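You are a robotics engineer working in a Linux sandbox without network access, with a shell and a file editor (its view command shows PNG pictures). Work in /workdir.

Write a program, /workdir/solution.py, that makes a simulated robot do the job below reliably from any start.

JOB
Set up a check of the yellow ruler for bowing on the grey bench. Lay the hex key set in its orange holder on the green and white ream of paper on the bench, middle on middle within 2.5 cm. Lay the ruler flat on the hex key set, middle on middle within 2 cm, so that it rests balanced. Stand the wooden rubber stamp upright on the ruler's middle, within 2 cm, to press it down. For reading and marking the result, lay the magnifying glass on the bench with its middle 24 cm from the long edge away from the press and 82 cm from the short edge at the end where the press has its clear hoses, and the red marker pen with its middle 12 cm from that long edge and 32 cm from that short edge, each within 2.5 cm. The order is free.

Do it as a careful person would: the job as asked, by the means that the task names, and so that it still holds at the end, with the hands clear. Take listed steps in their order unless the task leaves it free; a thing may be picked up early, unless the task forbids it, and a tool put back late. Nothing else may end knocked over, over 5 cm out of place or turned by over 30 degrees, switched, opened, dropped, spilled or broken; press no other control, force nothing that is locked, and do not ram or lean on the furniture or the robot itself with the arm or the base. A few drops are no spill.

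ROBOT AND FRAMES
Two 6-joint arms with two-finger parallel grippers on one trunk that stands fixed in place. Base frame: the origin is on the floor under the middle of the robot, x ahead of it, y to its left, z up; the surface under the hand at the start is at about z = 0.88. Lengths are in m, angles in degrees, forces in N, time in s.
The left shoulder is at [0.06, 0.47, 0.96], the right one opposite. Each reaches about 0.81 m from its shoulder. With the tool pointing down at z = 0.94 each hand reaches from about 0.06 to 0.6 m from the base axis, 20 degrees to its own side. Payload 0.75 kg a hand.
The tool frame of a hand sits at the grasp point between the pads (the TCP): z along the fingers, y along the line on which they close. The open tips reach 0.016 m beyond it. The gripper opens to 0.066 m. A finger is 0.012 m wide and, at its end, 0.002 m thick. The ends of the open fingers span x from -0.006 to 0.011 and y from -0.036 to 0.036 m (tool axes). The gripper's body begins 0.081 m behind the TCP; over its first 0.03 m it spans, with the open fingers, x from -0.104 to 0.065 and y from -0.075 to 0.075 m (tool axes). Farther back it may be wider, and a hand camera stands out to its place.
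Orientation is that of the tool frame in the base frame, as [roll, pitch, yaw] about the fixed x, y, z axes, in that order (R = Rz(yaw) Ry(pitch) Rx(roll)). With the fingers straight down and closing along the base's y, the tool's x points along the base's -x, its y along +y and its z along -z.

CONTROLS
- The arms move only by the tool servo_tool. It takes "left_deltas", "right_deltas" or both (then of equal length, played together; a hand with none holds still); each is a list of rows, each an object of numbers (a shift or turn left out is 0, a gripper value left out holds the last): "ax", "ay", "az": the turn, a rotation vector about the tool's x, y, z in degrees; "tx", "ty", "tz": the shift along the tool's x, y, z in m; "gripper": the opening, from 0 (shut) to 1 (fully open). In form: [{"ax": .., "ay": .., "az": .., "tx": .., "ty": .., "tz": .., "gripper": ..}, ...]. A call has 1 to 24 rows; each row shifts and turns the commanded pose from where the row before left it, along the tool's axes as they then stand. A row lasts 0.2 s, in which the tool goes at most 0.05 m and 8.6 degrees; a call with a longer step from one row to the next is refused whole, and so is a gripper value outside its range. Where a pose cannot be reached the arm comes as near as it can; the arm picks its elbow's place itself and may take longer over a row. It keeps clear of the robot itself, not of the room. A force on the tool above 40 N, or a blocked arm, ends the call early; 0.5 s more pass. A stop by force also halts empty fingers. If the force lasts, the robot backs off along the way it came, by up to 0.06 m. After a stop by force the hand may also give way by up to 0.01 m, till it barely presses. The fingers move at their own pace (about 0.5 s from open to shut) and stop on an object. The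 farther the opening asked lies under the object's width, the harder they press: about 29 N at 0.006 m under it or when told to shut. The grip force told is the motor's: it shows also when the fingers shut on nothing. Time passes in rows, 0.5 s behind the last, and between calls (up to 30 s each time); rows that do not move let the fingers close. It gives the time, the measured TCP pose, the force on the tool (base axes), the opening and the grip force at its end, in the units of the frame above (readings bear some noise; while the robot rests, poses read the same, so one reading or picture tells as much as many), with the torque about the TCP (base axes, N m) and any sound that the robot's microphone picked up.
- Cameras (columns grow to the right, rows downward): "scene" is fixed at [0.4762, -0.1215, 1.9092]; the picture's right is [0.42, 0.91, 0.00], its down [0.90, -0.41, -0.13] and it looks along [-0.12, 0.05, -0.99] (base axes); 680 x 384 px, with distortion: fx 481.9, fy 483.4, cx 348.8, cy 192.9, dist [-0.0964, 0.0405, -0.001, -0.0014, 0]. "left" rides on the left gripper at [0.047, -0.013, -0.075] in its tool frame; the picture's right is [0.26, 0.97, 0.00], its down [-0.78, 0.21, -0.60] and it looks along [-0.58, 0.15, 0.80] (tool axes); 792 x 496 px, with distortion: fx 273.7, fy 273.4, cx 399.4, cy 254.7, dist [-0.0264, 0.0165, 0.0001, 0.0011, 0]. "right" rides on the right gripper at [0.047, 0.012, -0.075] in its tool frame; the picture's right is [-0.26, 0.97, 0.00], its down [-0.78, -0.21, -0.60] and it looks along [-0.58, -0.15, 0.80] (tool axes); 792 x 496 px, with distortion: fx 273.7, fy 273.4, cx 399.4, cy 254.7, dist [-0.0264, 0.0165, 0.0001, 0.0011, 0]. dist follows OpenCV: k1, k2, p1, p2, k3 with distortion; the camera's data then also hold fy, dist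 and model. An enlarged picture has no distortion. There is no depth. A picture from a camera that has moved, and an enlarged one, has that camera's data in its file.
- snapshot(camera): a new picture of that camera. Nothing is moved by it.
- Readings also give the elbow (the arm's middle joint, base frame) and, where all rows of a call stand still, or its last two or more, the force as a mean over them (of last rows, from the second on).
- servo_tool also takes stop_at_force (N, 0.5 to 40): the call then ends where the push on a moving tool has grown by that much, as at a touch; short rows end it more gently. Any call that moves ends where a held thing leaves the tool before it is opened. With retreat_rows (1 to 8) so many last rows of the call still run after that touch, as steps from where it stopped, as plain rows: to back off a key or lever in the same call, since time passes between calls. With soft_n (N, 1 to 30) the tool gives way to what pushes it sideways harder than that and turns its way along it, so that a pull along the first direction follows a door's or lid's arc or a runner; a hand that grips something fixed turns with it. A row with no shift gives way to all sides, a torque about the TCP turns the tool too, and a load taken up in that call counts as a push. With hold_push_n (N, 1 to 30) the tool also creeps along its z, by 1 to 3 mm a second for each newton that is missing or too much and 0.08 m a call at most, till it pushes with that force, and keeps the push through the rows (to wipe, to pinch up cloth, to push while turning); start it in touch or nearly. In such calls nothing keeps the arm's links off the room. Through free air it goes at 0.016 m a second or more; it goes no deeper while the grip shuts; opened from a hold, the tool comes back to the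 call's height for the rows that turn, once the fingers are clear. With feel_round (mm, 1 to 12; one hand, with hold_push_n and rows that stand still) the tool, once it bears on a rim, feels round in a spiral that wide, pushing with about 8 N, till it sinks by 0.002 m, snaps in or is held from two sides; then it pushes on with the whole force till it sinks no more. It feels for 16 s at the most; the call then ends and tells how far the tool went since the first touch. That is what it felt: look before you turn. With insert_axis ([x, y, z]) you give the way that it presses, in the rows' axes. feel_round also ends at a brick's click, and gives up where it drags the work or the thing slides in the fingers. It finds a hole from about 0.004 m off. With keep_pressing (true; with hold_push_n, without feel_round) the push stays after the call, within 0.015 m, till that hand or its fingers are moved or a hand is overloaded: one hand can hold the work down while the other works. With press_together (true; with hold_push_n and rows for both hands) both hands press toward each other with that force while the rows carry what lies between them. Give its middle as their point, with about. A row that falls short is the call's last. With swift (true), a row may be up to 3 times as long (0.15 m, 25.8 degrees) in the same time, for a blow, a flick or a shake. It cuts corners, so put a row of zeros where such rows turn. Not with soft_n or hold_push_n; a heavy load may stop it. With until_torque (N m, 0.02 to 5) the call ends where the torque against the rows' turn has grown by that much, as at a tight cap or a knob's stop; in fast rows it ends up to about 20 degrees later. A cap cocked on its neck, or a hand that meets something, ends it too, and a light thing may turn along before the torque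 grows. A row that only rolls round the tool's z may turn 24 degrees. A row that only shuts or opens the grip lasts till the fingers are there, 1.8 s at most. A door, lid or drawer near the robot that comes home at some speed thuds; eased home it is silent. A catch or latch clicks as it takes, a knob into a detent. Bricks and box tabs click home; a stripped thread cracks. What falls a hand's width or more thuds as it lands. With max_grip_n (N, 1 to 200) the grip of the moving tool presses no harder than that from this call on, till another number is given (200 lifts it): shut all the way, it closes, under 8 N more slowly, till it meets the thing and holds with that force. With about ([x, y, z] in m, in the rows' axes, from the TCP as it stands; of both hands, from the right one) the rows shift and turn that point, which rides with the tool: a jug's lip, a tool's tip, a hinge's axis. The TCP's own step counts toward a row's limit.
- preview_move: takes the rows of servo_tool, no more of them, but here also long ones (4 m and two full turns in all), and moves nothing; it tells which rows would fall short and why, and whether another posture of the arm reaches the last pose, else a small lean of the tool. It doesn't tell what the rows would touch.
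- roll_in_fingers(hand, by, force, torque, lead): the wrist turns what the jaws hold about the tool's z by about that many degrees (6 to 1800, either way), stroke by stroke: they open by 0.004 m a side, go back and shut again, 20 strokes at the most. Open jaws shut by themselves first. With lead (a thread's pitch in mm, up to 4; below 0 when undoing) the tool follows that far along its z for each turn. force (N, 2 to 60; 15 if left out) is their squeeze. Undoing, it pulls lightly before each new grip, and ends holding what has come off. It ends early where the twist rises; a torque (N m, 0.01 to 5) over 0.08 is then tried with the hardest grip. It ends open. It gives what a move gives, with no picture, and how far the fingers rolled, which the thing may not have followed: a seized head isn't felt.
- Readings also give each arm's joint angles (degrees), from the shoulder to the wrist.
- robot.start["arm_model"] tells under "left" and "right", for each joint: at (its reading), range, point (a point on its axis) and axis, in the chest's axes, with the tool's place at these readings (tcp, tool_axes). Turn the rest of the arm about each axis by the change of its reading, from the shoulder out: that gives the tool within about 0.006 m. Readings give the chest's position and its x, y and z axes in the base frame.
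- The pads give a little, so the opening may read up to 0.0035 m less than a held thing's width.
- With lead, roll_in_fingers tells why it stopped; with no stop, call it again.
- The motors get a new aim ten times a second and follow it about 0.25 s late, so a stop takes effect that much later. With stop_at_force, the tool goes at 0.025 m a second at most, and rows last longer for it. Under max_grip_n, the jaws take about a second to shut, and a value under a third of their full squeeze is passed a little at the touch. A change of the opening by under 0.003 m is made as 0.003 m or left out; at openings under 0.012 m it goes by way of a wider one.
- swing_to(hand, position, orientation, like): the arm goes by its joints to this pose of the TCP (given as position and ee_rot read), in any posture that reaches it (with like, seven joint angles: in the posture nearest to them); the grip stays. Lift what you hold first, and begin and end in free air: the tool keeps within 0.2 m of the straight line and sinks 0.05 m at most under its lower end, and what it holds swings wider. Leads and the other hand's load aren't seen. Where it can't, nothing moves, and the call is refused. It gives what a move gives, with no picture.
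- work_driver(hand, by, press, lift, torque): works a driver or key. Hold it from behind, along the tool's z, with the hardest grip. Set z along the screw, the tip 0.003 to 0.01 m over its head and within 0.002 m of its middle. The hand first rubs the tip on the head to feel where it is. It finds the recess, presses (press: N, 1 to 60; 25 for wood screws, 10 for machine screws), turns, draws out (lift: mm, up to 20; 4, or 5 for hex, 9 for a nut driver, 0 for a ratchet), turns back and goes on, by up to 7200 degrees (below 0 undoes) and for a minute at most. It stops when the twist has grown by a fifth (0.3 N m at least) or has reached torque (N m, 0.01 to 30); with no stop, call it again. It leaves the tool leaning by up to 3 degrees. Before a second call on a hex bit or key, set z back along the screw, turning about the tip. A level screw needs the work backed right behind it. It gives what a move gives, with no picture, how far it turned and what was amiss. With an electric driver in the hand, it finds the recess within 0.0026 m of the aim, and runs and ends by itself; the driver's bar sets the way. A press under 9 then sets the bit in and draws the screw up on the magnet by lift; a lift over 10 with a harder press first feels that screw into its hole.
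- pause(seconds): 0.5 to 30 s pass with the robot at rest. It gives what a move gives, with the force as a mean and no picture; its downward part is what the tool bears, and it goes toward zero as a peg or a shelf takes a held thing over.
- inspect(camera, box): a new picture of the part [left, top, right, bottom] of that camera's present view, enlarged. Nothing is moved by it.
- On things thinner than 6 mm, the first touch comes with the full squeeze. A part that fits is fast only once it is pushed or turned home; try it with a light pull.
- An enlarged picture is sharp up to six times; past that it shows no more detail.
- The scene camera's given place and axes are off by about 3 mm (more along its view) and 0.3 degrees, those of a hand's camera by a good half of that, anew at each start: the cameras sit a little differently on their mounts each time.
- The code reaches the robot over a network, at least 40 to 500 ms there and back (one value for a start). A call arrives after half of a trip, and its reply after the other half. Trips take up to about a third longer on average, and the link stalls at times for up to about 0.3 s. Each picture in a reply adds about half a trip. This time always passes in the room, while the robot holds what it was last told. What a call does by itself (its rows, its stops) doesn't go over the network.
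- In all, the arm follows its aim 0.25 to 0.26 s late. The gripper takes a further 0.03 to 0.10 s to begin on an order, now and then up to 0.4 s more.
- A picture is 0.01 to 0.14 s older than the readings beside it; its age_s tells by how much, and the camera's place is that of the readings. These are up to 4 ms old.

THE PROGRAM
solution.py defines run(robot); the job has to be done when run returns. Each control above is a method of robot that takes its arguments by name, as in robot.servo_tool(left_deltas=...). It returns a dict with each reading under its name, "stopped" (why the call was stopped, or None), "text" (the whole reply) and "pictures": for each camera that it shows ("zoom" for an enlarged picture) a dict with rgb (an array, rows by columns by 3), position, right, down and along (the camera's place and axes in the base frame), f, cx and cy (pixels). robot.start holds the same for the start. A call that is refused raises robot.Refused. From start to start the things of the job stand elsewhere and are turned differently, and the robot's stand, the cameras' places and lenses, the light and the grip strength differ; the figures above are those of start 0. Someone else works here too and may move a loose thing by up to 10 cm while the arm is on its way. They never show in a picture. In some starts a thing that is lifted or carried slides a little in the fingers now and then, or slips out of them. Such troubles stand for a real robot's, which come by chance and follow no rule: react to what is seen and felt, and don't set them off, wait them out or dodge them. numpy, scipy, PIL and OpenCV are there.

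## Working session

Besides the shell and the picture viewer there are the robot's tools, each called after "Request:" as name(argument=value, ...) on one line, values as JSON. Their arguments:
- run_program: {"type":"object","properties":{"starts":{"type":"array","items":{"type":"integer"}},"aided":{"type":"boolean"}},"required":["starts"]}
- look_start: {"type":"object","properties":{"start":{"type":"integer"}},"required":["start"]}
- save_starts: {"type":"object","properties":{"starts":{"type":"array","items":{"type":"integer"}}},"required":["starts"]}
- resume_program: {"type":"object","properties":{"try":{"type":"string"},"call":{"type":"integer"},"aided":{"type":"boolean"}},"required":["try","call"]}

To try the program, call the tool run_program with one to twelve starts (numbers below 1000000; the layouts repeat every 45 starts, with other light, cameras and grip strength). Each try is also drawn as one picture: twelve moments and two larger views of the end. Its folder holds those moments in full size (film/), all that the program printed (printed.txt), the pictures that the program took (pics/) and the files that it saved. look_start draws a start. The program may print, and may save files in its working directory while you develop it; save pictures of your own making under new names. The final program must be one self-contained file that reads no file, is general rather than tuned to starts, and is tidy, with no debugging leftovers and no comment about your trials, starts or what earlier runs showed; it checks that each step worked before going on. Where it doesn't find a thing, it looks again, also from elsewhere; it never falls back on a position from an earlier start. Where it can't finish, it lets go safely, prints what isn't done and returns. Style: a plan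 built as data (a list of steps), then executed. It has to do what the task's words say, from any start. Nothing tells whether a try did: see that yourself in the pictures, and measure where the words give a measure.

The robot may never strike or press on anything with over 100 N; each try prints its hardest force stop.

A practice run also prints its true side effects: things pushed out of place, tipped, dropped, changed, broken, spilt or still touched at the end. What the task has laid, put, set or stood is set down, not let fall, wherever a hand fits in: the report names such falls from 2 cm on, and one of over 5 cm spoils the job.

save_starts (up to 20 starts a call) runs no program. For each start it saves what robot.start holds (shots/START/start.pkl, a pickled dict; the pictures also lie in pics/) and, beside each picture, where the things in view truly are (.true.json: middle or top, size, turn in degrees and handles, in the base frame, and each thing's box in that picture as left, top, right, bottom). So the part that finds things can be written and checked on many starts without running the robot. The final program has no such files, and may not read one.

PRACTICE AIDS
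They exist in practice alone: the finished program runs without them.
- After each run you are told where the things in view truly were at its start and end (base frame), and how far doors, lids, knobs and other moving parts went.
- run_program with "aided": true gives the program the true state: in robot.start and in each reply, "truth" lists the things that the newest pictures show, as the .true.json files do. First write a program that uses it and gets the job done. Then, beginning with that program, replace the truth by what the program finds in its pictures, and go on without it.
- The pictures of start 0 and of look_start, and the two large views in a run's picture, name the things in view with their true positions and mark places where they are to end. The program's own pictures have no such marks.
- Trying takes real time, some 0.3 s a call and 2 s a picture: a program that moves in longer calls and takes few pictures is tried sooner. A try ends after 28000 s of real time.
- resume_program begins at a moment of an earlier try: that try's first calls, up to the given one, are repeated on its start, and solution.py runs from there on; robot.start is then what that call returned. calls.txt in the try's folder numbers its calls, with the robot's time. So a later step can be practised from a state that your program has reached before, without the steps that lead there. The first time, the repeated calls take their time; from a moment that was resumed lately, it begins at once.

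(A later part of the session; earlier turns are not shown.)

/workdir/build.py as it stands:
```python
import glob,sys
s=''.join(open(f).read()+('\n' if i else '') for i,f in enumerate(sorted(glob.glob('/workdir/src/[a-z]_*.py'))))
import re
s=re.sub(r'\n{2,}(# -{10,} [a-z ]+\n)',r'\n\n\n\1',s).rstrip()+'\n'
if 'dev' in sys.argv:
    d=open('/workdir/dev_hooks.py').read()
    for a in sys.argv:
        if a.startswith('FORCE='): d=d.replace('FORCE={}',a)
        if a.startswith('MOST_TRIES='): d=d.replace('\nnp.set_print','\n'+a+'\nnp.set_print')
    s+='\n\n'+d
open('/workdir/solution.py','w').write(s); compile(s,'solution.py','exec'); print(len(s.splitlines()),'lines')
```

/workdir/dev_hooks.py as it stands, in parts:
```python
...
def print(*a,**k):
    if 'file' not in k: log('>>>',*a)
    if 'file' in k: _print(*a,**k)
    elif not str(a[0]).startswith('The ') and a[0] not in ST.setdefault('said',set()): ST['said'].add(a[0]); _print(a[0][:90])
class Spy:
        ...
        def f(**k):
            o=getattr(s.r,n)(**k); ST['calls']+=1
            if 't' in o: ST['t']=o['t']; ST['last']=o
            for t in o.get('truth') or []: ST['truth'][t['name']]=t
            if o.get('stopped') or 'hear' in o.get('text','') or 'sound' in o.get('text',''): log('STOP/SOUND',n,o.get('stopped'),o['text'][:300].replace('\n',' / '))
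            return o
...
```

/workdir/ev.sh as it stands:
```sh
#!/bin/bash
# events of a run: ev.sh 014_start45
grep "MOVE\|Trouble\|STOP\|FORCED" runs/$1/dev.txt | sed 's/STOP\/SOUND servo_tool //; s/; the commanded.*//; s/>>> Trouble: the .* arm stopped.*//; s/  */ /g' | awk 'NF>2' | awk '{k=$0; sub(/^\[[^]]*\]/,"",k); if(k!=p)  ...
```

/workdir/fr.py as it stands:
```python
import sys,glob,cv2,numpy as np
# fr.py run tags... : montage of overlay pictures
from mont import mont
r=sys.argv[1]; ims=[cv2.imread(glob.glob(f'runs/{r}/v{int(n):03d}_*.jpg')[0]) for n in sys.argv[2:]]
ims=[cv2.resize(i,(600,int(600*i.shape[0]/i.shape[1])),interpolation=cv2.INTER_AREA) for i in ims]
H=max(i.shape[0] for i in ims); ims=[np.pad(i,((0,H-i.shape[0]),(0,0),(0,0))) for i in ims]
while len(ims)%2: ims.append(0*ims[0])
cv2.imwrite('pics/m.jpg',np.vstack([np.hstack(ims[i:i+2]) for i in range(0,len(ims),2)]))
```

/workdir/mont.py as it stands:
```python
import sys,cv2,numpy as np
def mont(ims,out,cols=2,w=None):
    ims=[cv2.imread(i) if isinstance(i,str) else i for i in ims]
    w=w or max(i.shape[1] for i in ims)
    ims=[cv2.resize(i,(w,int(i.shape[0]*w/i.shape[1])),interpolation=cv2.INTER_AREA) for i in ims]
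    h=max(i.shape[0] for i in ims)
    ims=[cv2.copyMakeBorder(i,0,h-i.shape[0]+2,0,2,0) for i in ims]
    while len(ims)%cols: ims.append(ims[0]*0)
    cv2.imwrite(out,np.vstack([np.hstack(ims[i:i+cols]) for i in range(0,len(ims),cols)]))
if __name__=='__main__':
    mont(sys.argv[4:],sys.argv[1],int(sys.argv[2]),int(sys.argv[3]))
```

Request:
run_program(starts=[46,68,71,78,119,69])

```text
start 46: the program ran to its end; ended at 462 s after 308 calls; force stops 0; side effects: none; picture: runs/018_start46/film.png
truly, at the start (base frame, m): hex key set middle [0.353, 0.247, 0.894], turned 180.0 degrees; ream of paper middle [0.52, 0.04, 0.906], turned 180.0 degrees; ruler middle [0.373, -0.16, 0.881], turned 180.0 degrees; rubber stamp middle [0.44, -0.241, 0.919], turned 180.0 degrees; magnifying glass middle [0.375, -0.386, 0.889], turned 180.0 degrees; layout bench top [0.62, -0.28, 0.88], turned 180.0 degrees; marker pen middle [0.465, 0.388, 0.889], turned 180.0 degrees
truly, at the end (base frame, m): hex key set middle [0.52, 0.04, 0.946], turned 140.0 degrees; ream of paper middle [0.52, 0.04, 0.906], turned 180.0 degrees; ruler middle [0.519, 0.039, 0.962], turned -129.0 degrees; rubber stamp middle [0.521, 0.042, 1.002], turned 67.0 degrees; magnifying glass middle [0.504, -0.296, 0.889], turned -110.0 degrees; layout bench top [0.62, -0.28, 0.88], turned 180.0 degrees; marker pen middle [0.391, 0.2, 0.889], turned 160.0 degrees
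truly, parts that move: air blast knob turns from -120 (shut) to 120 (open) degrees: 0 at the start, 0 to 0 on the way, 0 at the end; spray bottle trigger turns from 0 (shut) to 20 (open) degrees: -0 at the start, -0 to -0 on the way, -0 at the end
All is done.

start 68: the program ran to its end; ended at 603 s after 499 calls; force stops 0; side effects: none; picture: runs/018_start68/film.png
truly, at the start (base frame, m): hex key set middle [0.516, 0.359, 0.894], turned -180.0 degrees; ream of paper middle [0.583, 0.191, 0.906], turned 176.0 degrees; ruler middle [0.535, -0.007, 0.881], turned -180.0 degrees; rubber stamp middle [0.635, -0.133, 0.919], turned -180.0 degrees; magnifying glass middle [0.41, -0.424, 0.889], turned -180.0 degrees; layout bench top [0.67, -0.23, 0.88], turned -180.0 degrees; marker pen middle [0.422, 0.472, 0.889], turned -180.0 degrees; blank blue card middle [0.72, 0.295, 0.88], its own corners [[0.62, 0.447, 0.88], [0.61, 0.15, 0.88], [0.82, 0.143, 0.88], [0.83, 0.44, 0.88]], 100% lying open
truly, at the end (base frame, m): hex key set middle [0.604, 0.192, 0.946], turned 166.0 degrees; ream of paper middle [0.605, 0.192, 0.906], turned 177.0 degrees; ruler middle [0.604, 0.19, 0.962], turned 99.0 degrees; rubber stamp middle [0.606, 0.189, 1.002], turned -102.0 degrees; magnifying glass middle [0.554, -0.246, 0.889], turned 87.0 degrees; layout bench top [0.67, -0.23, 0.88], turned -180.0 degrees; marker pen middle [0.433, 0.246, 0.889], turned 87.0 degrees
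truly, parts that move: spray bottle trigger turns from 0 (shut) to 20 (open) degrees: -0 at the start, -0 to -0 on the way, -0 at the end; air blast knob turns from -120 (shut) to 120 (open) degrees: 0 at the start, 0 to 0 on the way, 0 at the end
Trouble: the left arm stopped in row 7 (left hand): the held thing left the tool; the comm
Trouble: the hex key set is not where it was.
Trouble: the right arm stopped in row 12 (right hand): the held thing left the tool; the c
All is done.

start 71: the program ran to its end; ended at 376 s after 331 calls; force stops 0; side effects: none; picture: runs/018_start71/film.png
truly, at the start (base frame, m): hex key set middle [0.472, 0.218, 0.894], turned -180.0 degrees; ream of paper middle [0.448, -0.033, 0.906], turned -3.0 degrees; ruler middle [0.367, -0.165, 0.881], turned -180.0 degrees; rubber stamp middle [0.405, -0.323, 0.919], turned -180.0 degrees; magnifying glass middle [0.414, -0.407, 0.889], turned -180.0 degrees; layout bench top [0.62, -0.33, 0.88], turned -180.0 degrees; marker pen middle [0.481, 0.304, 0.889], turned -180.0 degrees
truly, at the end (base frame, m): hex key set middle [0.443, -0.027, 0.946], turned 127.0 degrees; ream of paper middle [0.448, -0.033, 0.906], turned -3.0 degrees; ruler middle [0.443, -0.03, 0.962], turned -132.0 degrees; rubber stamp middle [0.444, -0.03, 1.002], turned -144.0 degrees; magnifying glass middle [0.505, -0.35, 0.889], turned 87.0 degrees; layout bench top [0.62, -0.33, 0.88], turned -180.0 degrees; marker pen middle [0.392, 0.151, 0.889], turned 137.0 degrees
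All is done.

start 78: the program ran to its end; ended at 420 s after 389 calls; force stops 1, the hardest at 40 N; side effects: none; picture: runs/018_start78/film.png
truly, at the start (base frame, m): hex key set middle [0.436, 0.251, 0.894], turned 180.0 degrees; ream of paper middle [0.52, 0.04, 0.906], turned 180.0 degrees; ruler middle [0.475, -0.101, 0.881], turned 180.0 degrees; rubber stamp middle [0.619, -0.251, 0.919], turned 180.0 degrees; magnifying glass middle [0.428, -0.455, 0.889], turned 180.0 degrees; layout bench top [0.62, -0.28, 0.88], turned 180.0 degrees; marker pen middle [0.483, 0.454, 0.889], turned 180.0 degrees
truly, at the end (base frame, m): hex key set middle [0.522, 0.039, 0.946], turned 140.0 degrees; ream of paper middle [0.52, 0.04, 0.906], turned 180.0 degrees; ruler middle [0.522, 0.039, 0.962], turned -130.0 degrees; rubber stamp middle [0.526, 0.043, 1.002], turned -129.0 degrees; magnifying glass middle [0.506, -0.294, 0.889], turned -109.0 degrees; layout bench top [0.62, -0.28, 0.88], turned 180.0 degrees; marker pen middle [0.392, 0.2, 0.889], turned 170.0 degrees
truly, parts that move: air blast knob turns from -120 (shut) to 120 (open) degrees: 0 at the start, 0 to 0 on the way, 0 at the end; head stop knob turns from 0 (shut) to 270 (open) degrees: 0 at the start, 0 to 0 on the way, 0 at the end; start button slides from 0 (shut) to 4 (open) mm: -0 at the start, -0 to -0 on the way, -0 at the end; main switch turns from 0 (shut) to 90 (open) degrees: 90 at the start, 90 to 90 on the way, 90 at the end; temperature dial turns from -120 (shut) to 120 (open) degrees: 0 at the start, 0 to 0 on the way, 0 at the end
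Trouble: the right arm stopped in row 2 (right hand): the force on the tool passed its lim
All is done.

start 119: the program ran to its end; ended at 527 s after 355 calls; force stops 0; side effects: none; picture: runs/018_start119/film.png
truly, at the start (base frame, m): hex key set middle [0.357, 0.239, 0.894], turned -180.0 degrees; ream of paper middle [0.457, 0.075, 0.906], turned -8.0 degrees; ruler middle [0.361, -0.191, 0.881], turned -180.0 degrees; rubber stamp middle [0.326, -0.247, 0.919], turned -180.0 degrees; magnifying glass middle [0.369, -0.428, 0.889], turned -180.0 degrees; layout bench top [0.57, -0.28, 0.88], turned -180.0 degrees; marker pen middle [0.348, 0.432, 0.889], turned -180.0 degrees
truly, at the end (base frame, m): hex key set middle [0.456, 0.051, 0.947], turned -49.0 degrees; ream of paper middle [0.453, 0.055, 0.907], turned -10.0 degrees; ruler middle [0.455, 0.053, 0.962], turned 50.0 degrees; rubber stamp middle [0.455, 0.052, 1.002], turned -140.0 degrees; magnifying glass middle [0.457, -0.301, 0.889], turned -109.0 degrees; layout bench top [0.57, -0.28, 0.88], turned -180.0 degrees; marker pen middle [0.339, 0.205, 0.889], turned 171.0 degrees
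truly, parts that move: air blast knob turns from -120 (shut) to 120 (open) degrees: 0 at the start, 0 to 0 on the way, 0 at the end
All is done.

start 69: the program ran to its end; ended at 550 s after 425 calls; force stops 0; side effects: none; picture: runs/018_start69/film.png
truly, at the start (base frame, m): hex key set middle [0.397, 0.187, 0.894], turned -180.0 degrees; ream of paper middle [0.497, 0.021, 0.906], turned 179.0 degrees; ruler middle [0.401, -0.109, 0.881], turned -180.0 degrees; rubber stamp middle [0.477, -0.197, 0.919], turned -180.0 degrees; magnifying glass middle [0.373, -0.358, 0.889], turned -180.0 degrees; layout bench top [0.62, -0.28, 0.88], turned -180.0 degrees; marker pen middle [0.386, 0.405, 0.889], turned -180.0 degrees
truly, at the end (base frame, m): hex key set middle [0.491, 0.027, 0.946], turned 139.0 degrees; ream of paper middle [0.497, 0.021, 0.906], turned 179.0 degrees; ruler middle [0.489, 0.025, 0.962], turned -130.0 degrees; rubber stamp middle [0.492, 0.028, 1.002], turned -132.0 degrees; magnifying glass middle [0.507, -0.3, 0.889], turned -141.0 degrees; layout bench top [0.62, -0.28, 0.88], turned -180.0 degrees; marker pen middle [0.392, 0.201, 0.889], turned 139.0 degrees
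truly, parts that move: air blast knob turns from -120 (shut) to 120 (open) degrees: 0 at the start, 0 to 0 on the way, 0 at the end
Trouble: the hex key set is not where it was.
Trouble: the right arm stopped in row 7 (right hand): the held thing left the tool; the co
Trouble: the ruler is not where it was.
All is done.
```

```bash
cd /workdir; ls runs/018_start78 | grep -v '^v[0-9]'; for s in 68 78 69; do echo == $s; ./ev.sh 018_start$s; done; grep -n -B14 -A3 "STOP" runs/018_start78/dev.txt | cut -c1-220
```

```text
calls.txt
dev.txt
film
film.png
lag.pkl
pics
printed.txt
solution.py
== 68
[11 t3] MOVE ream of paper left cost 0.1 SLIDE lean 30 up 1 roll 0 s -167 to [611.4 187.7 906.2] yaw -4
[52 t54] MOVE hex key set left cost 2.0 lean 23 up 1 roll 0 s 0 to [609.4 190.9 946.5] yaw -13
[71 t81] stopped in row 7 (left hand): the held thing left the tool
[83 t93] MOVE hex key set left cost 2.0 lean 23 up 1 roll 0 s 0 to [609.5 190.9 946.5] yaw -13
[91 t106] >>> Trouble: the hex key set is not where it was.
[102 t116] MOVE hex key set left cost 0.5 lean 23 up 1 roll 0 s 0 to [609.5 190.9 946.5] yaw -13
[158 t182] MOVE ruler left cost 1.9 lean 38 up 1 roll 0 s -33 to [609. 190.9 962. ] yaw -83
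[221 t258] MOVE magnifying glass right cost 2.6 lean 0 up 1 roll 0 s 10 to [ 559.5 -248.4 889. ] yaw -93
[248 t296] stopped in row 12 (right hand): the held thing left the tool
[261 t307] MOVE magnifying glass right cost 2.6 lean 0 up 1 roll 0 s 10 to [ 559.5 -248.4 889. ] yaw -93
[320 t378] MOVE rubber stamp right cost 4.9 lean 38 up 1 roll 0 s -1 to [400. -0. 919.] yaw 40
[378 t456] MOVE rubber stamp left cost 0.5 lean 30 up 1 roll 0 s 0 to [ 608.3 189.8 1002.5] yaw 77
[438 t525] MOVE marker pen left cost 5.9 lean 0 up 1 roll 20 s 2 to [433.5 248.3 889.2] yaw -93
== 78
[14 t3] MOVE hex key set left cost 0.7 lean 30 up 1 roll 0 s -1 to [519.6 41.8 946.5] yaw -40
[67 t69] MOVE marker pen left cost 0.1 lean 7 up 1 roll 0 s 2 to [389.5 203.2 889.2] yaw -10
[128 t140] MOVE magnifying glass right cost 0.9 lean -15 up 1 roll 0 s 11 to [ 505.7 -292.7 889. ] yaw 70
[199 t216] MOVE ruler right cost 9.1 SLIDE lean 20 up 1 roll 0 s -2 to [ 475.2 -129. 881.5] yaw 0
[246 t264] MOVE ruler right cost 2.1 lean 38 up 1 roll 0 s -18 to [521.9 42.1 962. ] yaw 50
[281 t305] stopped in row 2 (right hand): the force on the tool passed its limit at 40 N (the readings are from after the stop)
[288 t310] MOVE ruler right cost 0.3 lean 41 up 1 roll -0 s -19 to [521.9 42.2 962. ] yaw 50
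[330 t353] MOVE rubber stamp right cost 1.5 lean 52 up 1 roll 0 s -3 to [ 522.3 42. 1002.5] yaw 50
== 69
[12 t3] MOVE hex key set left cost 1.3 lean 23 up 1 roll 0 s -15 to [503.5 22.9 946.5] yaw -41
[21 t28] >>> Trouble: the hex key set is not where it was.
[32 t36] MOVE hex key set left cost 0.6 lean 30 up 1 roll 0 s -1 to [503.5 23. 946.5] yaw -41
[89 t110] MOVE marker pen left cost 0.0 lean 0 up 1 roll 0 s 2 to [397.6 201.7 889.2] yaw -41
[148 t194] MOVE magnifying glass right cost 1.7 lean 30 up 1 roll 0 s 7 to [ 511. -298.4 889. ] yaw 39
[212 t279] MOVE ruler right cost 11.3 lean 15 up 1 roll 0 s -87 to [400. 50. 934.] yaw 60
[239 t316] stopped in row 7 (right hand): the held thing left the tool
[250 t326] MOVE ruler right cost 11.3 lean 15 up 1 roll 0 s -87 to [400. 50. 934.] yaw 60
[309 t400] MOVE ruler right cost 0.4 lean 38 up 1 roll 0 s -3 to [501.9 24.3 962. ] yaw 49
[368 t474] MOVE rubber stamp right cost 1.1 lean 45 up 1 roll 0 s -2 to [ 495.4 26.9 1002.5] yaw 49
[390 t507] >>> Trouble: the ruler is not where it was.
[397 t512] MOVE rubber stamp right cost 0.3 lean 45 up 1 roll 0 s -2 to [ 495.3 26.9 1002.5] yaw 49
196-[263 t284]   look v47 reach 36 share 0.93 moved [-0.4  0.4 -0.4 -0.1 -0.  -0.1] sd [1.6 0.5 0.8 0.2 0.1 0.1] grey [128. 133. 137.]
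197-[263 t284]     shares {'rul': 0.99, 'rub': 0.76} target moved [-0.1 -0.   0.1]
198-[264 t285]       line [-0.3 -1.1  0. ] off [-0.7 -0.1 -0.8  0.3  0.   0.2]
199-[264 t285]     settled in 1 [-0.7 -0.1 -0.8  0.3  0.   0.2] trim [-1.4  0.5 -1.3  1.9 -2.1  1.2]
200-[265 t286]       line [ 0.7  0.1 -4. ] off [-0.4  0.4  2.2  0.2  0.   0.1]
201-[266 t287]       line [ 0.4 -0.4  0. ] off [-0.1  0.7  0.3  0.2  0.   0.1]
202-[266 t287]     settled in 1 [-0.1  0.7  0.3  0.2  0.   0.1] trim [-1.4  0.5 -1.3  1.9 -2.1  1.2]
203-[273 t294]     touch z [10.5 10.6 10.   8.7  7.1  4.1  3.3  3. ] xy [1.1 1.3]
204-[275 t296]     grip 0.0 -> 32.8 f 32.5 moved [ 0.3  0.2  0.1  0.1 -0.   0.2]
205-[277 t304]   travelled right off [-1.  -0.7 17.6  0.2 -0.5  0.1] q [47. 46. 35. -0. 64. -1.]
206-[279 t304]     check v48 {'rea': 0.99, 'rub': 0.95, 'hex': 0.36, 'mar': 0.92, 'mag': 0.97}
207-[280 t304]   look v49 reach 27 share 0.97 moved [-1.6 -1.  -0.3  0.  -0.1 -0.1] sd [0.5 0.7 0.7 0.2 0.1 0.1] grey [154. 161. 167.]
208-[280 t304]     shares {'rea': 1.0, 'hex': 0.95} target moved [0.2 0.3 0.8]
209-[280 t304]     load v50 share 0.9696969696969697 change in tool axes [ 3.7 -0.2  3.3 -0.   3.8  0. ] width 32.6
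210:[281 t305] STOP/SOUND servo_tool stopped in row 2 (right hand): the force on the tool passed its limit at 40 N (the readings are from after the stop); the commanded pose is now the measured one t: 305.2 / left_positi
211-[281 t305] >>> Trouble: the right arm stopped in row 2 (right hand): the force on the tool passed its limit at 40 N (the readings are from after the stop); the commanded pose is now the measured one.
212-[282 t310]   travelled right off [ 0.9  2.1  5.9  0.9 -0.8 -0.1] q [ 26.   2. 106.  26.  39. -41.]
213-[288 t310] survey v51  rea:0.520,0.042,0.880,0 rub:0.620,-0.249,0.880,-1 hex:0.522,0.042,0.932,-40 mar:0.390,0.202,0.880,-10 mag:0.507,-0.290,0.880,71
```

```bash
cd /workdir; sed -n 210p runs/018_start78/dev.txt; sed -n 276,283p runs/018_start78/calls.txt | cut -c1-400; python3 - <<'E'
import pickle,numpy as np
np.set_printoptions(precision=1,suppress=True,linewidth=170)
L=pickle.load(open('runs/018_start78/lag.pkl','rb'))
for l in L:
    if 276<=l['call']<=282: print(l['call'],np.degrees(l['before']),np.degrees(l['path'][-1]),np.degrees(l['after']),np.degrees(l['cmd']),len(l['path']))
E
python3 fr.py 018_start78 48 49 50 51
```

```text
[281 t305] STOP/SOUND servo_tool stopped in row 2 (right hand): the force on the tool passed its limit at 40 N (the readings are from after the stop); the commanded pose is now the measured one t: 305.2 / left_position: [0.1003, 0.2797, 1.1175] / left_ee_rot: [180.0, -0.6, 109.8] / left_force: [-0.9, 0.2, -1.0] / left_torque: [0.0, 0.0, -0.02] / left_width: 0.0355 / left_grasp_force: 0.0 / left_joint angles: [78.0, -29.5, 0.0, 106.6, 0.1, 103.5, 7.8] / left_elbow: [0.0399, 0.5639, 1.2501] / right_position: 
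276 301.7 s servo_tool
277 303.5 s servo_tool
278 303.5 s snapshot
279 303.6 s inspect
280 303.8 s snapshot
281 305.2 s servo_tool
282 309.9 s servo_tool
283 310.0 s snapshot
277 [ 50.3  25.7  94.3 -47.2  45.1  81.7] [47.3 47.2 34.  -0.3 64.4 -0.9] [47.3 46.4 34.7 -0.4 64.  -1. ] [47.2 46.2 34.1 -0.2 63.8 -1.1] 27
281 [47.3 46.4 34.7 -0.4 64.  -1. ] [47.  43.6 41.2  1.  57.1 -2.6] [47.2 44.2 40.8  0.6 58.  -2.4] [47.2 44.2 40.8  0.6 58.  -2.4] 1
282 [47.2 44.2 40.8  0.6 58.  -2.4] [ 25.6   2.4 106.5  25.   39.9 -40.1] [ 25.7   2.  106.4  25.8  39.5 -40.5] [ 25.5   0.5 106.6  25.3  39.5 -40.2] 19
```

View /workdir/pics/m.jpg

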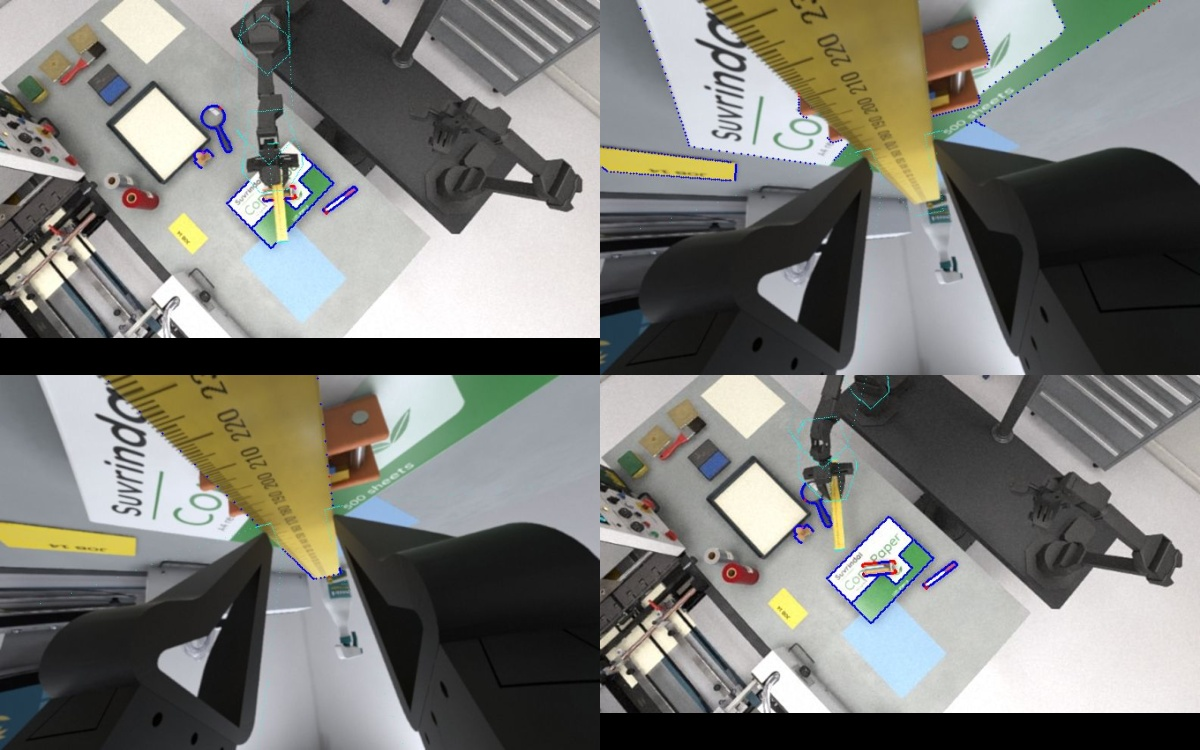

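```bash
cd /workdir; python3 build.py dev 'FORCE={STAMP:1}' MOST_TRIES=16
```

```text
1863 lines
```

Request:
run_program(starts=[93,96,97,101,105])

```text
start 93: the program ran to its end; ended at 572 s after 417 calls; force stops 0; side effects: none; picture: runs/019_start93/film.png
truly, at the start (base frame, m): hex key set middle [0.492, 0.14, 0.894], turned -180.0 degrees; ream of paper middle [0.52, -0.06, 0.906], turned 180.0 degrees; ruler middle [0.39, -0.206, 0.881], turned -180.0 degrees; rubber stamp middle [0.381, -0.28, 0.919], turned -180.0 degrees; magnifying glass middle [0.436, -0.487, 0.889], turned -180.0 degrees; layout bench top [0.62, -0.38, 0.88], turned -180.0 degrees; marker pen middle [0.391, 0.341, 0.889], turned -180.0 degrees; blank blue card middle [0.67, 0.145, 0.88], its own corners [[0.57, 0.297, 0.88], [0.56, 0.0, 0.88], [0.77, -0.007, 0.88], [0.78, 0.29, 0.88]], 100% lying open
truly, at the end (base frame, m): hex key set middle [0.527, -0.065, 0.946], turned 133.0 degrees; ream of paper middle [0.52, -0.06, 0.906], turned 180.0 degrees; ruler middle [0.523, -0.065, 0.962], turned -169.0 degrees; rubber stamp middle [0.526, -0.062, 1.002], turned 0.0 degrees; magnifying glass middle [0.507, -0.395, 0.889], turned 81.0 degrees; layout bench top [0.62, -0.38, 0.88], turned -180.0 degrees; marker pen middle [0.39, 0.101, 0.889], turned 170.0 degrees
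truly, parts that move: air blast knob turns from -120 (shut) to 120 (open) degrees: 0 at the start, 0 to 0 on the way, 0 at the end
Trouble: dropped on purpose.
All is done.

start 96: the program ran to its end; ended at 462 s after 387 calls; force stops 0; side effects: none; picture: runs/019_start96/film.png
truly, at the start (base frame, m): hex key set middle [0.455, 0.26, 0.894], turned -180.0 degrees; ream of paper middle [0.47, 0.04, 0.906], turned 180.0 degrees; ruler middle [0.337, -0.15, 0.881], turned -180.0 degrees; rubber stamp middle [0.537, -0.17, 0.919], turned -180.0 degrees; magnifying glass middle [0.388, -0.296, 0.889], turned -180.0 degrees; layout bench top [0.57, -0.28, 0.88], turned -180.0 degrees; marker pen middle [0.338, 0.316, 0.889], turned -180.0 degrees
truly, at the end (base frame, m): hex key set middle [0.469, 0.039, 0.946], turned 130.0 degrees; ream of paper middle [0.47, 0.04, 0.906], turned 180.0 degrees; ruler middle [0.468, 0.038, 0.962], turned -131.0 degrees; rubber stamp middle [0.469, 0.038, 1.002], turned 99.0 degrees; magnifying glass middle [0.456, -0.305, 0.889], turned -110.0 degrees; layout bench top [0.57, -0.28, 0.88], turned -180.0 degrees; marker pen middle [0.34, 0.2, 0.889], turned -179.0 degrees
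truly, parts that move: air blast knob turns from -120 (shut) to 120 (open) degrees: 0 at the start, 0 to 0 on the way, 0 at the end; spray bottle trigger turns from 0 (shut) to 20 (open) degrees: -0 at the start, -0 to -0 on the way, -0 at the end; head stop knob turns from 0 (shut) to 270 (open) degrees: 0 at the start, 0 to 0 on the way, 0 at the end
Trouble: dropped on purpose.
Trouble: something is in the right hand's way down.
All is done.

start 97: the program ran to its end; ended at 793 s after 602 calls; force stops 0; side effects: stamp tipped; stamp was dropped, not set down; stamp was not pressed home; picture: runs/019_start97/film.png
truly, at the start (base frame, m): hex key set middle [0.444, 0.134, 0.894], turned 180.0 degrees; ream of paper middle [0.455, -0.03, 0.906], turned 178.0 degrees; ruler middle [0.329, -0.175, 0.881], turned 180.0 degrees; rubber stamp middle [0.468, -0.241, 0.919], turned 180.0 degrees; magnifying glass middle [0.367, -0.484, 0.889], turned 180.0 degrees; layout bench top [0.57, -0.33, 0.88], turned 180.0 degrees; marker pen middle [0.42, 0.29, 0.889], turned 180.0 degrees; finished work tray middle [0.615, -0.495, 0.895], turned -90.0 degrees; gold flower proof card middle [0.615, -0.495, 0.884], its own corners [[0.51, -0.347, 0.884], [0.51, -0.644, 0.884], [0.72, -0.644, 0.884], [0.72, -0.347, 0.884]], 100% lying open
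truly, at the end (base frame, m): hex key set middle [0.455, -0.029, 0.946], turned 108.0 degrees; ream of paper middle [0.455, -0.03, 0.906], turned 178.0 degrees; ruler middle [0.45, -0.03, 0.962], turned -144.0 degrees; rubber stamp middle [0.499, -0.229, 0.896], turned 152.0 degrees; magnifying glass middle [0.456, -0.359, 0.889], turned -112.0 degrees; layout bench top [0.57, -0.33, 0.88], turned 180.0 degrees; marker pen middle [0.34, 0.149, 0.889], turned 139.0 degrees
truly, parts that move: air blast knob turns from -120 (shut) to 120 (open) degrees: 0 at the start, 0 to 0 on the way, 0 at the end
Trouble: the right arm stopped in row 20 (right hand): the held thing left the tool; the c
Trouble: the hex key set is not where it was.
Trouble: something is in the left hand's way down.
Trouble: the ruler is not where it was.
Trouble: dropped on purpose.
Not done: rubber stamp.

start 101: the program ran to its end; ended at 431 s after 368 calls; force stops 0; side effects: none; picture: runs/019_start101/film.png
truly, at the start (base frame, m): hex key set middle [0.425, 0.136, 0.894], turned 180.0 degrees; ream of paper middle [0.425, -0.027, 0.906], turned -171.0 degrees; ruler middle [0.351, -0.206, 0.881], turned 180.0 degrees; rubber stamp middle [0.317, -0.259, 0.919], turned 180.0 degrees; magnifying glass middle [0.333, -0.511, 0.889], turned 180.0 degrees; layout bench top [0.57, -0.33, 0.88], turned 180.0 degrees; marker pen middle [0.351, 0.225, 0.889], turned 180.0 degrees; blank blue card middle [0.62, 0.195, 0.88], its own corners [[0.52, 0.347, 0.88], [0.51, 0.05, 0.88], [0.72, 0.043, 0.88], [0.73, 0.339, 0.88]], 100% lying open; finished work tray middle [0.615, -0.495, 0.895], turned -90.0 degrees; gold flower proof card middle [0.615, -0.495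, 0.884], its own corners [[0.51, -0.347, 0.884], [0.51, -0.644, 0.884], [0.72, -0.644, 0.884], [0.72, -0.347, 0.884]], 100% lying open; spray bottle middle [0.82, 0.405, 1.015], turned -90.0 degrees
truly, at the end (base frame, m): hex key set middle [0.427, -0.029, 0.946], turned 130.0 degrees; ream of paper middle [0.425, -0.027, 0.906], turned -171.0 degrees; ruler middle [0.427, -0.028, 0.962], turned 49.0 degrees; rubber stamp middle [0.426, -0.026, 1.002], turned 30.0 degrees; magnifying glass middle [0.456, -0.348, 0.889], turned -111.0 degrees; layout bench top [0.57, -0.33, 0.88], turned 180.0 degrees; marker pen middle [0.342, 0.15, 0.889], turned 129.0 degrees
Trouble: the marker pen is not where it was.
Trouble: dropped on purpose.
All is done.

start 105: the program ran to its end; ended at 407 s after 344 calls; force stops 0; side effects: none; picture: runs/019_start105/film.png
truly, at the start (base frame, m): hex key set middle [0.309, 0.235, 0.894], turned -180.0 degrees; ream of paper middle [0.47, -0.01, 0.906], turned 180.0 degrees; ruler middle [0.41, -0.171, 0.881], turned -180.0 degrees; rubber stamp middle [0.356, -0.278, 0.919], turned -180.0 degrees; magnifying glass middle [0.341, -0.395, 0.889], turned -180.0 degrees; layout bench top [0.57, -0.33, 0.88], turned -180.0 degrees; marker pen middle [0.424, 0.287, 0.889], turned -180.0 degrees; blank blue card middle [0.62, 0.195, 0.88], its own corners [[0.52, 0.347, 0.88], [0.51, 0.05, 0.88], [0.72, 0.043, 0.88], [0.73, 0.34, 0.88]], 100% lying open
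truly, at the end (base frame, m): hex key set middle [0.462, -0.005, 0.946], turned 130.0 degrees; ream of paper middle [0.47, -0.01, 0.906], turned 180.0 degrees; ruler middle [0.462, -0.006, 0.962], turned -131.0 degrees; rubber stamp middle [0.461, -0.006, 1.002], turned -140.0 degrees; magnifying glass middle [0.45, -0.355, 0.889], turned -110.0 degrees; layout bench top [0.57, -0.33, 0.88], turned -180.0 degrees; marker pen middle [0.334, 0.148, 0.889], turned -180.0 degrees
truly, parts that move: air blast knob turns from -120 (shut) to 120 (open) degrees: 0 at the start, 0 to 0 on the way, 0 at the end
Trouble: dropped on purpose.
All is done.
```

```bash
cd /workdir; for s in 93 96 97 101 105; do echo == $s; ./ev.sh 019_start$s; done
```

```text
== 93
[11 t4] MOVE hex key set left cost 1.4 lean 45 up 1 roll 0 s -3 to [522.7 -61.2 946.5] yaw -50
[73 t98] MOVE marker pen left cost 0.1 lean 7 up 1 roll 0 s 2 to [392.5 101.2 889.2] yaw -10
[132 t180] MOVE ruler right cost 3.0 lean 23 up 1 roll 0 s -44 to [524.8 -63.6 962. ] yaw 80
[196 t269] MOVE rubber stamp right cost 0.9 lean 30 up 1 roll 0 s -1 to [ 528.4 -68.5 1002.5] yaw 60
[216 t301] FORCED DROP rubber stamp 16 26 [ 478.4 -152.6 1039.2]
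[218 t304] >>> Trouble: dropped on purpose.
[235 t316] MOVE ruler right cost 2.2 lean 23 up 1 roll 0 s -44 to [529.9 -64.8 962. ] yaw 10
[306 t415] MOVE rubber stamp right cost 1.7 lean 60 up 1 roll 0 s 0 to [ 526.7 -65.6 1002.5] yaw -180
[358 t487] MOVE magnifying glass right cost 1.3 lean -7 up 1 roll 0 s 10 to [ 506.8 -398.5 889. ] yaw -100
== 96
[11 t5] MOVE hex key set left cost 0.3 lean 23 up 1 roll 0 s 0 to [472.8 39.4 946.5] yaw -50
[69 t78] MOVE marker pen left cost 0.2 lean 0 up 1 roll 0 s 2 to [343.6 198.3 889.2] yaw -0
[123 t141] MOVE ruler right cost 0.9 lean 30 up 1 roll 0 s -16 to [472.1 39.3 962. ] yaw 50
[180 t208] MOVE rubber stamp right cost 0.8 lean 38 up 1 roll 0 s -1 to [ 470. 37.8 1002.5] yaw 40
[202 t237] FORCED DROP rubber stamp 11 19 [ 527.2 -65.4 1014.2]
[204 t239] >>> Trouble: dropped on purpose.
[221 t252] MOVE rubber stamp right cost 3.2 lean -52 up 1 roll 0 s 0 to [ 470. 37.7 1002.5] yaw 180
[238 t278] >>> Trouble: something is in the right hand's way down.
[249 t290] MOVE magnifying glass right cost 1.7 lean 0 up 1 roll 0 s 10 to [ 457.2 -301.8 889. ] yaw 70
[308 t355] MOVE rubber stamp right cost 5.2 lean -52 up 1 roll 0 s 0 to [ 470. 37.7 1002.5] yaw 180
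[323 t381] >>> Trouble: something is in the right hand's way down.
[333 t392] MOVE rubber stamp right cost 6.1 lean 60 up 1 roll 0 s 0 to [ 470. 37.6 1002.5] yaw 100
== 97
[11 t4] MOVE hex key set left cost 1.8 lean 23 up 1 roll 0 s -15 to [451.1 -32.3 946.5] yaw -52
[70 t83] MOVE marker pen left cost 0.0 lean 0 up 1 roll 0 s 2 to [335.8 145.7 889.2] yaw -42
[127 t158] MOVE ruler right cost 3.5 lean 38 up 1 roll 0 s -48 to [452.5 -30.9 962. ] yaw 78
[154 t201] stopped in row 20 (right hand): the held thing left the tool
[166 t209] MOVE ruler right cost 0.2 lean 15 up 1 roll 0 s -3 to [452.4 -30.9 962. ] yaw -132
[190 t247] stopped in row 20 (right hand): the held thing left the tool
[202 t258] MOVE ruler right cost 0.2 lean 15 up 1 roll 0 s -3 to [452.5 -30.9 962. ] yaw -132
[277 t365] MOVE magnifying glass right cost 2.2 lean 7 up 1 roll 0 s 10 to [ 449.5 -354.4 889. ] yaw 68
[282 t374] >>> Trouble: the hex key set is not where it was.
[298 t382] MOVE magnifying glass right cost 2.2 lean 7 up 1 roll 0 s 10 to [ 449.5 -354.4 889. ] yaw 68
[357 t452] MOVE hex key set left cost 5.3 lean 30 up 1 roll 0 s 1 to [520. 300. 894.] yaw 160
[374 t483] >>> Trouble: something is in the left hand's way down.
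[384 t492] MOVE hex key set left cost 6.4 lean 23 up 1 roll 0 s 30 to [360. 350. 894.] yaw 160
[407 t528] >>> Trouble: something is in the left hand's way down.
[417 t538] MOVE hex key set left cost 7.5 lean 23 up 1 roll 0 s 15 to [360. 350. 894.] yaw 160
[433 t568] >>> Trouble: something is in the left hand's way down.
[443 t577] MOVE hex key set left cost 7.6 lean 45 up 1 roll 0 s 18 to [600. 400. 894.] yaw -100
[462 t609] >>> Trouble: something is in the left hand's way down.
[472 t618] MOVE hex key set left cost 7.9 lean 38 up 1 roll 0 s -40 to [600. 400. 894.] yaw 180
[500 t669] >>> Trouble: the ruler is not where it was.
[510 t673] MOVE hex key set left cost 1.2 lean 38 up 1 roll 0 s -40 to [451.2 -32.2 946.5] yaw 108
[514 t686] >>> Trouble: the ruler is not where it was.
[524 t692] MOVE hex key set left cost 1.1 lean 38 up 1 roll 0 s -40 to [451.2 -32.2 946.5] yaw 108
[527 t701] >>> Trouble: the ruler is not where it was.
[534 t707] MOVE hex key set left cost 1.1 lean 38 up 1 roll 0 s -40 to [451.2 -32.2 946.5] yaw 108
[566 t744] MOVE rubber stamp right cost 0.3 lean 23 up 1 roll 0 s -0 to [ 446.4 -31.2 1002.5] yaw 38
[584 t773] FORCED DROP rubber stamp 15 20 [ 471.4 -93.9 1031.4]
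[586 t776] >>> Trouble: dropped on purpose.
== 101
[11 t4] MOVE hex key set left cost 0.5 lean 23 up 1 roll 0 s 0 to [427.4 -27.2 946.5] yaw -51
[64 t72] MOVE marker pen left cost 0.1 lean 0 up 1 roll 0 s 2 to [342.5 150. 889.2] yaw -51
[73 t94] >>> Trouble: the marker pen is not where it was.
[84 t102] MOVE marker pen left cost 0.1 lean 0 up 1 roll 0 s 2 to [342.5 150. 889.2] yaw -51
[149 t182] MOVE ruler right cost 1.5 lean 7 up 1 roll 0 s 27 to [427.4 -27.7 962. ] yaw -131
[215 t263] MOVE rubber stamp right cost 0.2 lean 23 up 1 roll 0 s -0 to [ 429.5 -27.2 1002.5] yaw 39
[234 t284] FORCED DROP rubber stamp 10 25 [ 373.3 -179.5 1030.2]
[235 t286] None t: 285.6 / left_position: [0.0999, 0.2802, 1.1179] / left_ee_rot: [179.8, -0.3, 109.9] / left_force: [0.8, 0.4, 0.
[236 t287] >>> Trouble: dropped on purpose.
[251 t296] MOVE rubber stamp right cost 2.1 lean 60 up 1 roll 0 s 0 to [ 429.5 -27.2 1002.5] yaw -151
[310 t368] MOVE magnifying glass right cost 1.2 lean 7 up 1 roll 0 s 10 to [ 456.9 -346.4 889. ] yaw 69
== 105
[11 t4] MOVE hex key set left cost 0.7 lean 30 up 1 roll 0 s -1 to [471. -17.7 946.5] yaw -50
[72 t86] MOVE marker pen left cost 0.2 lean 0 up 1 roll 0 s 2 to [335.9 140.9 889.2] yaw -0
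[130 t157] MOVE ruler right cost 2.7 lean 23 up 1 roll 0 s 1 to [468.2 -15.9 962. ] yaw 50
[195 t233] MOVE rubber stamp right cost 0.5 lean 30 up 1 roll 0 s -1 to [ 462.8 -12.9 1002.5] yaw 30
[214 t260] FORCED DROP rubber stamp 19 26 [ 459.4 -90. 1035.5]
[216 t263] >>> Trouble: dropped on purpose.
[228 t275] MOVE rubber stamp right cost 0.4 lean 30 up 1 roll 0 s -1 to [ 462.8 -12.9 1002.5] yaw 40
[284 t337] MOVE magnifying glass right cost 1.4 lean -7 up 1 roll 0 s 22 to [ 450.6 -359.3 889. ] yaw 70
```

```bash
cd /workdir; awk -F'[][ ]' '$2>=255 && $2<=376' runs/019_start97/dev.txt | grep -v "settled\|line\|look v" | cut -c1-230 | head -70
```

```text
[266 t334]   travelled left off [-0.8  1.6 -0.  -0.   0.2 -0.4] q [-47.  20.  57.  -4. 113. -20.]
[268 t340]   travelled left off [-1.1 -0.4  0.4 -0.2 -0.1 -0.4] q [-14. -14.  91.  -4. 117. -12.]
[270 t346]   travelled left off [-0.4  2.5  0.7  0.2  0.1  0. ] q [-63.  24.  46.  -1. 125.  -1.]
[272 t352]   travelled left off [-0.5  1.5  1.3 -0.2 -0.3 -0. ] q [-78. -31. 107.   0. 103.  -5.]
[274 t358]   travelled right off [-1.  -1.1  0.8 -0.1 -0.2  0.2] q [ 49.  20.  57.   2. 111.  24.]
[276 t364]   travelled right off [ 2.3 -0.1  1.1  0.1 -0.  -0.2] q [ 79. -30. 108.  -2. 100.   8.]
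[277 t365] survey v52  rea:0.451,-0.032,0.880,-2 rub:0.462,-0.244,0.880,-2 mag:0.364,-0.485,0.880,-0 mar:0.335,0.147,0.880,-42 rul:0.442,-0.028,0.932,47 hex:0.443,-0.027,0.932,128RP[90.  0.]
[277 t365]    miss {'hex': 10, 'mar': 1, 'mag': 159}
[277 t365] MOVE magnifying glass right cost 2.2 lean 7 up 1 roll 0 s 10 to [ 449.5 -354.4  889. ] yaw 68
[277 t365] >>> The right hand carries the magnifying glass.
[278 t367]     grip 40.0 -> 39.8 f 0.0 moved [ 0.1  0.1  0.5 -0.   0.2  0. ]
[280 t374]   travelled right off [-1.2  0.3 63.6 -0.1  0.2  0.3] q [ -1. -13. 118.  -1.  65.  -2.]
[282 t374]     check v53 {'rea': 0.98, 'rub': 0.98, 'mag': 1.0, 'mar': 0.96, 'rul': 0.74, 'hex': 0.41}
[282 t374] >>> Trouble: the hex key set is not where it was.
[284 t381]   travelled right off [-0.  -1.2  0.1  0.  -0.2  0.1] q [ 80. -30. 108.  -2. 100.   9.]
[298 t382] survey v54  rea:0.451,-0.032,0.880,-2 rub:0.462,-0.244,0.880,-2 mag:0.364,-0.485,0.880,-0 mar:0.335,0.147,0.880,-42 rul:0.442,-0.028,0.932,47 hex:0.447,-0.025,0.932,128
[298 t382]    miss {'hex': 9, 'mar': 1, 'rul': 6, 'mag': 159}
[298 t382] MOVE magnifying glass right cost 2.2 lean 7 up 1 roll 0 s 10 to [ 449.5 -354.4  889. ] yaw 68
[298 t382] >>> The right hand carries the magnifying glass.
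[299 t388]     grip 40.0 -> 39.8 f 0.1 moved [ 0.2  0.4  0.8  0.2  0.2 -0. ]
[301 t395]   travelled right off [-0.6  1.1 63.6 -0.   0.2  0.3] q [ -1. -13. 118.  -1.  65.  -2.]
[303 t395]     check v55 {'rea': 0.98, 'rub': 0.98, 'mag': 1.0, 'mar': 0.96, 'rul': 0.74, 'hex': 0.57}
[304 t395]     shares {'mag': 1.0} target moved [ 0. -0.  0.]
[305 t398]   travelled right off [ 0.3 -0.3  3.3 -0.1  0.3 -0.3] q [ -2.  -8. 125.  -1.  53.  -2.]
[307 t398]     check v57 {'rea': 0.98, 'rub': 0.98, 'mag': 1.0, 'mar': 0.95, 'rul': 0.74, 'hex': 0.57}
[308 t398]     shares {'mag': 1.0} target moved [ 0.   0.  -0.1]
[311 t401]     shares {'mag': 0.99} target moved [-0. -0.  0.]
[320 t412]     touch z [5.7 3.5 2.1 1.9 1.8] xy [ 1.5 -0.5]
[322 t414]     grip 0.0 -> 16.8 f 24.6 moved [ 0.3  2.5  0.   0.4 -0.2  0.1]
[323 t419]   travelled right off [-1.  -0.2 55.5 -0.  -0.2 -0.1] q [ 16.   8.  97.   5.  67. -55.]
[325 t419]     check v60 {'rea': 0.98, 'rub': 0.98, 'mar': 0.98, 'rul': 0.74, 'hex': 0.58}
[326 t419]     shares {'rea': 0.95} target moved 
[326 t419]     load v62 share 0.9111690144212072 change in tool axes [ 1.3 -0.3  2.3 -0.  -2.   0.1] width 16.5
[335 t429]     shares {'rea': 0.91} target moved 
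[335 t429]     load v64 share 0.9527728502640033 change in tool axes [-1.2 -0.   2.6 -0.  -1.6  0.2] width 16.5
[344 t439]     touch z [7.5 5.5 3.7 2.  1.2 0.3 0.1] xy [1.6 0.1]
[346 t441]     grip 29.5 -> 29.4 f 0.0 moved [-0.1 -0.  -0.1 -0.  -0.  -0. ]
[349 t451]   travelled right off [-0.3  0.4 -2.  -0.1  0.  -0.1] q [ 79. -30. 108.  -2. 100.   9.]
[357 t452] survey v65  rea:0.451,-0.032,0.880,-2 rub:0.462,-0.244,0.880,-2 mar:0.335,0.147,0.880,-42 rul:0.442,-0.028,0.932,47 hex:0.447,-0.025,0.932,128 mag:0.452,-0.355,0.880,69
[357 t452]    miss {'hex': 9, 'mar': 1, 'rul': 6, 'mag': 3}
[357 t452] MOVE hex key set left cost 5.3 lean 30 up 1 roll 0 s 1 to [520. 300. 894.] yaw 160
[357 t452] >>> The left hand carries the hex key set.
[358 t462]     grip 58.0 -> 57.7 f 0.1 moved [-0.1 -0.9  0.   0.3  0.1  0.1]
[360 t470]   travelled left off [-0.8  0.4  4.  -0.2 -0.5 -0.1] q [-52.  36.  53.  -0.  61.   4.]
[361 t470]     check v66 {'rea': 0.96, 'rub': 0.97, 'mar': 0.96, 'rul': 0.72, 'hex': 0.68, 'mag': 0.98}
[362 t470]     shares {'rea': 0.56, 'rul': 0.0, 'hex': 0.63} target moved [ 0.3 -0.5 -0.2]
[363 t472]   travelled left off [ 0.4  0.4  4.  -0.3 -0.4  0.1] q [-52.  37.  52.  -0.  61.   4.]
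[364 t472]     check v68 {'rea': 0.96, 'rub': 0.97, 'mar': 0.96, 'rul': 0.71, 'hex': 0.71, 'mag': 0.98}
[365 t472]     shares {'rea': 0.47, 'rul': 0.01, 'hex': 0.62} target moved [ 0.1 -0.2 -0.1]
[369 t476]     shares {'rea': 0.43, 'rul': 0.0, 'hex': 0.64} target moved [ 0.1 -0.1  0.1]
[374 t483] >>> Trouble: something is in the left hand's way down.
[376 t491]   travelled left off [-0.9  0.4  1.9 -0.2 -0.2  0.1] q [-78. -30. 107.   0. 103.  -5.]
```

```bash
cd /workdir; python3 - <<'E'
import glob,cv2,numpy as np
fs=sorted(glob.glob('runs/019_start97/pics/*.png'))
print([f.split('/')[-1] for f in fs if 255<=int(f.split('/')[-1].split('_')[0])<=300][:40])
E
python3 fr.py 019_start97 52 67; python3 - <<'E'
import cv2,numpy as np,glob
a=cv2.imread('/workdir/pics/m.jpg'); print(a.shape)
E
```

```text
['259_right.png', '278_scene.png', '279_zoom.png', '280_zoom.png', '281_zoom.png', '282_zoom.png', '283_zoom.png', '284_zoom.png', '285_zoom.png', '286_zoom.png', '287_zoom.png', '288_zoom.png', '289_zoom.png', '290_zoom.png', '291_zoom.png', '292_zoom.png', '293_zoom.png', '295_left.png', '297_left.png', '300_left.png']
(375, 1200, 3)
```

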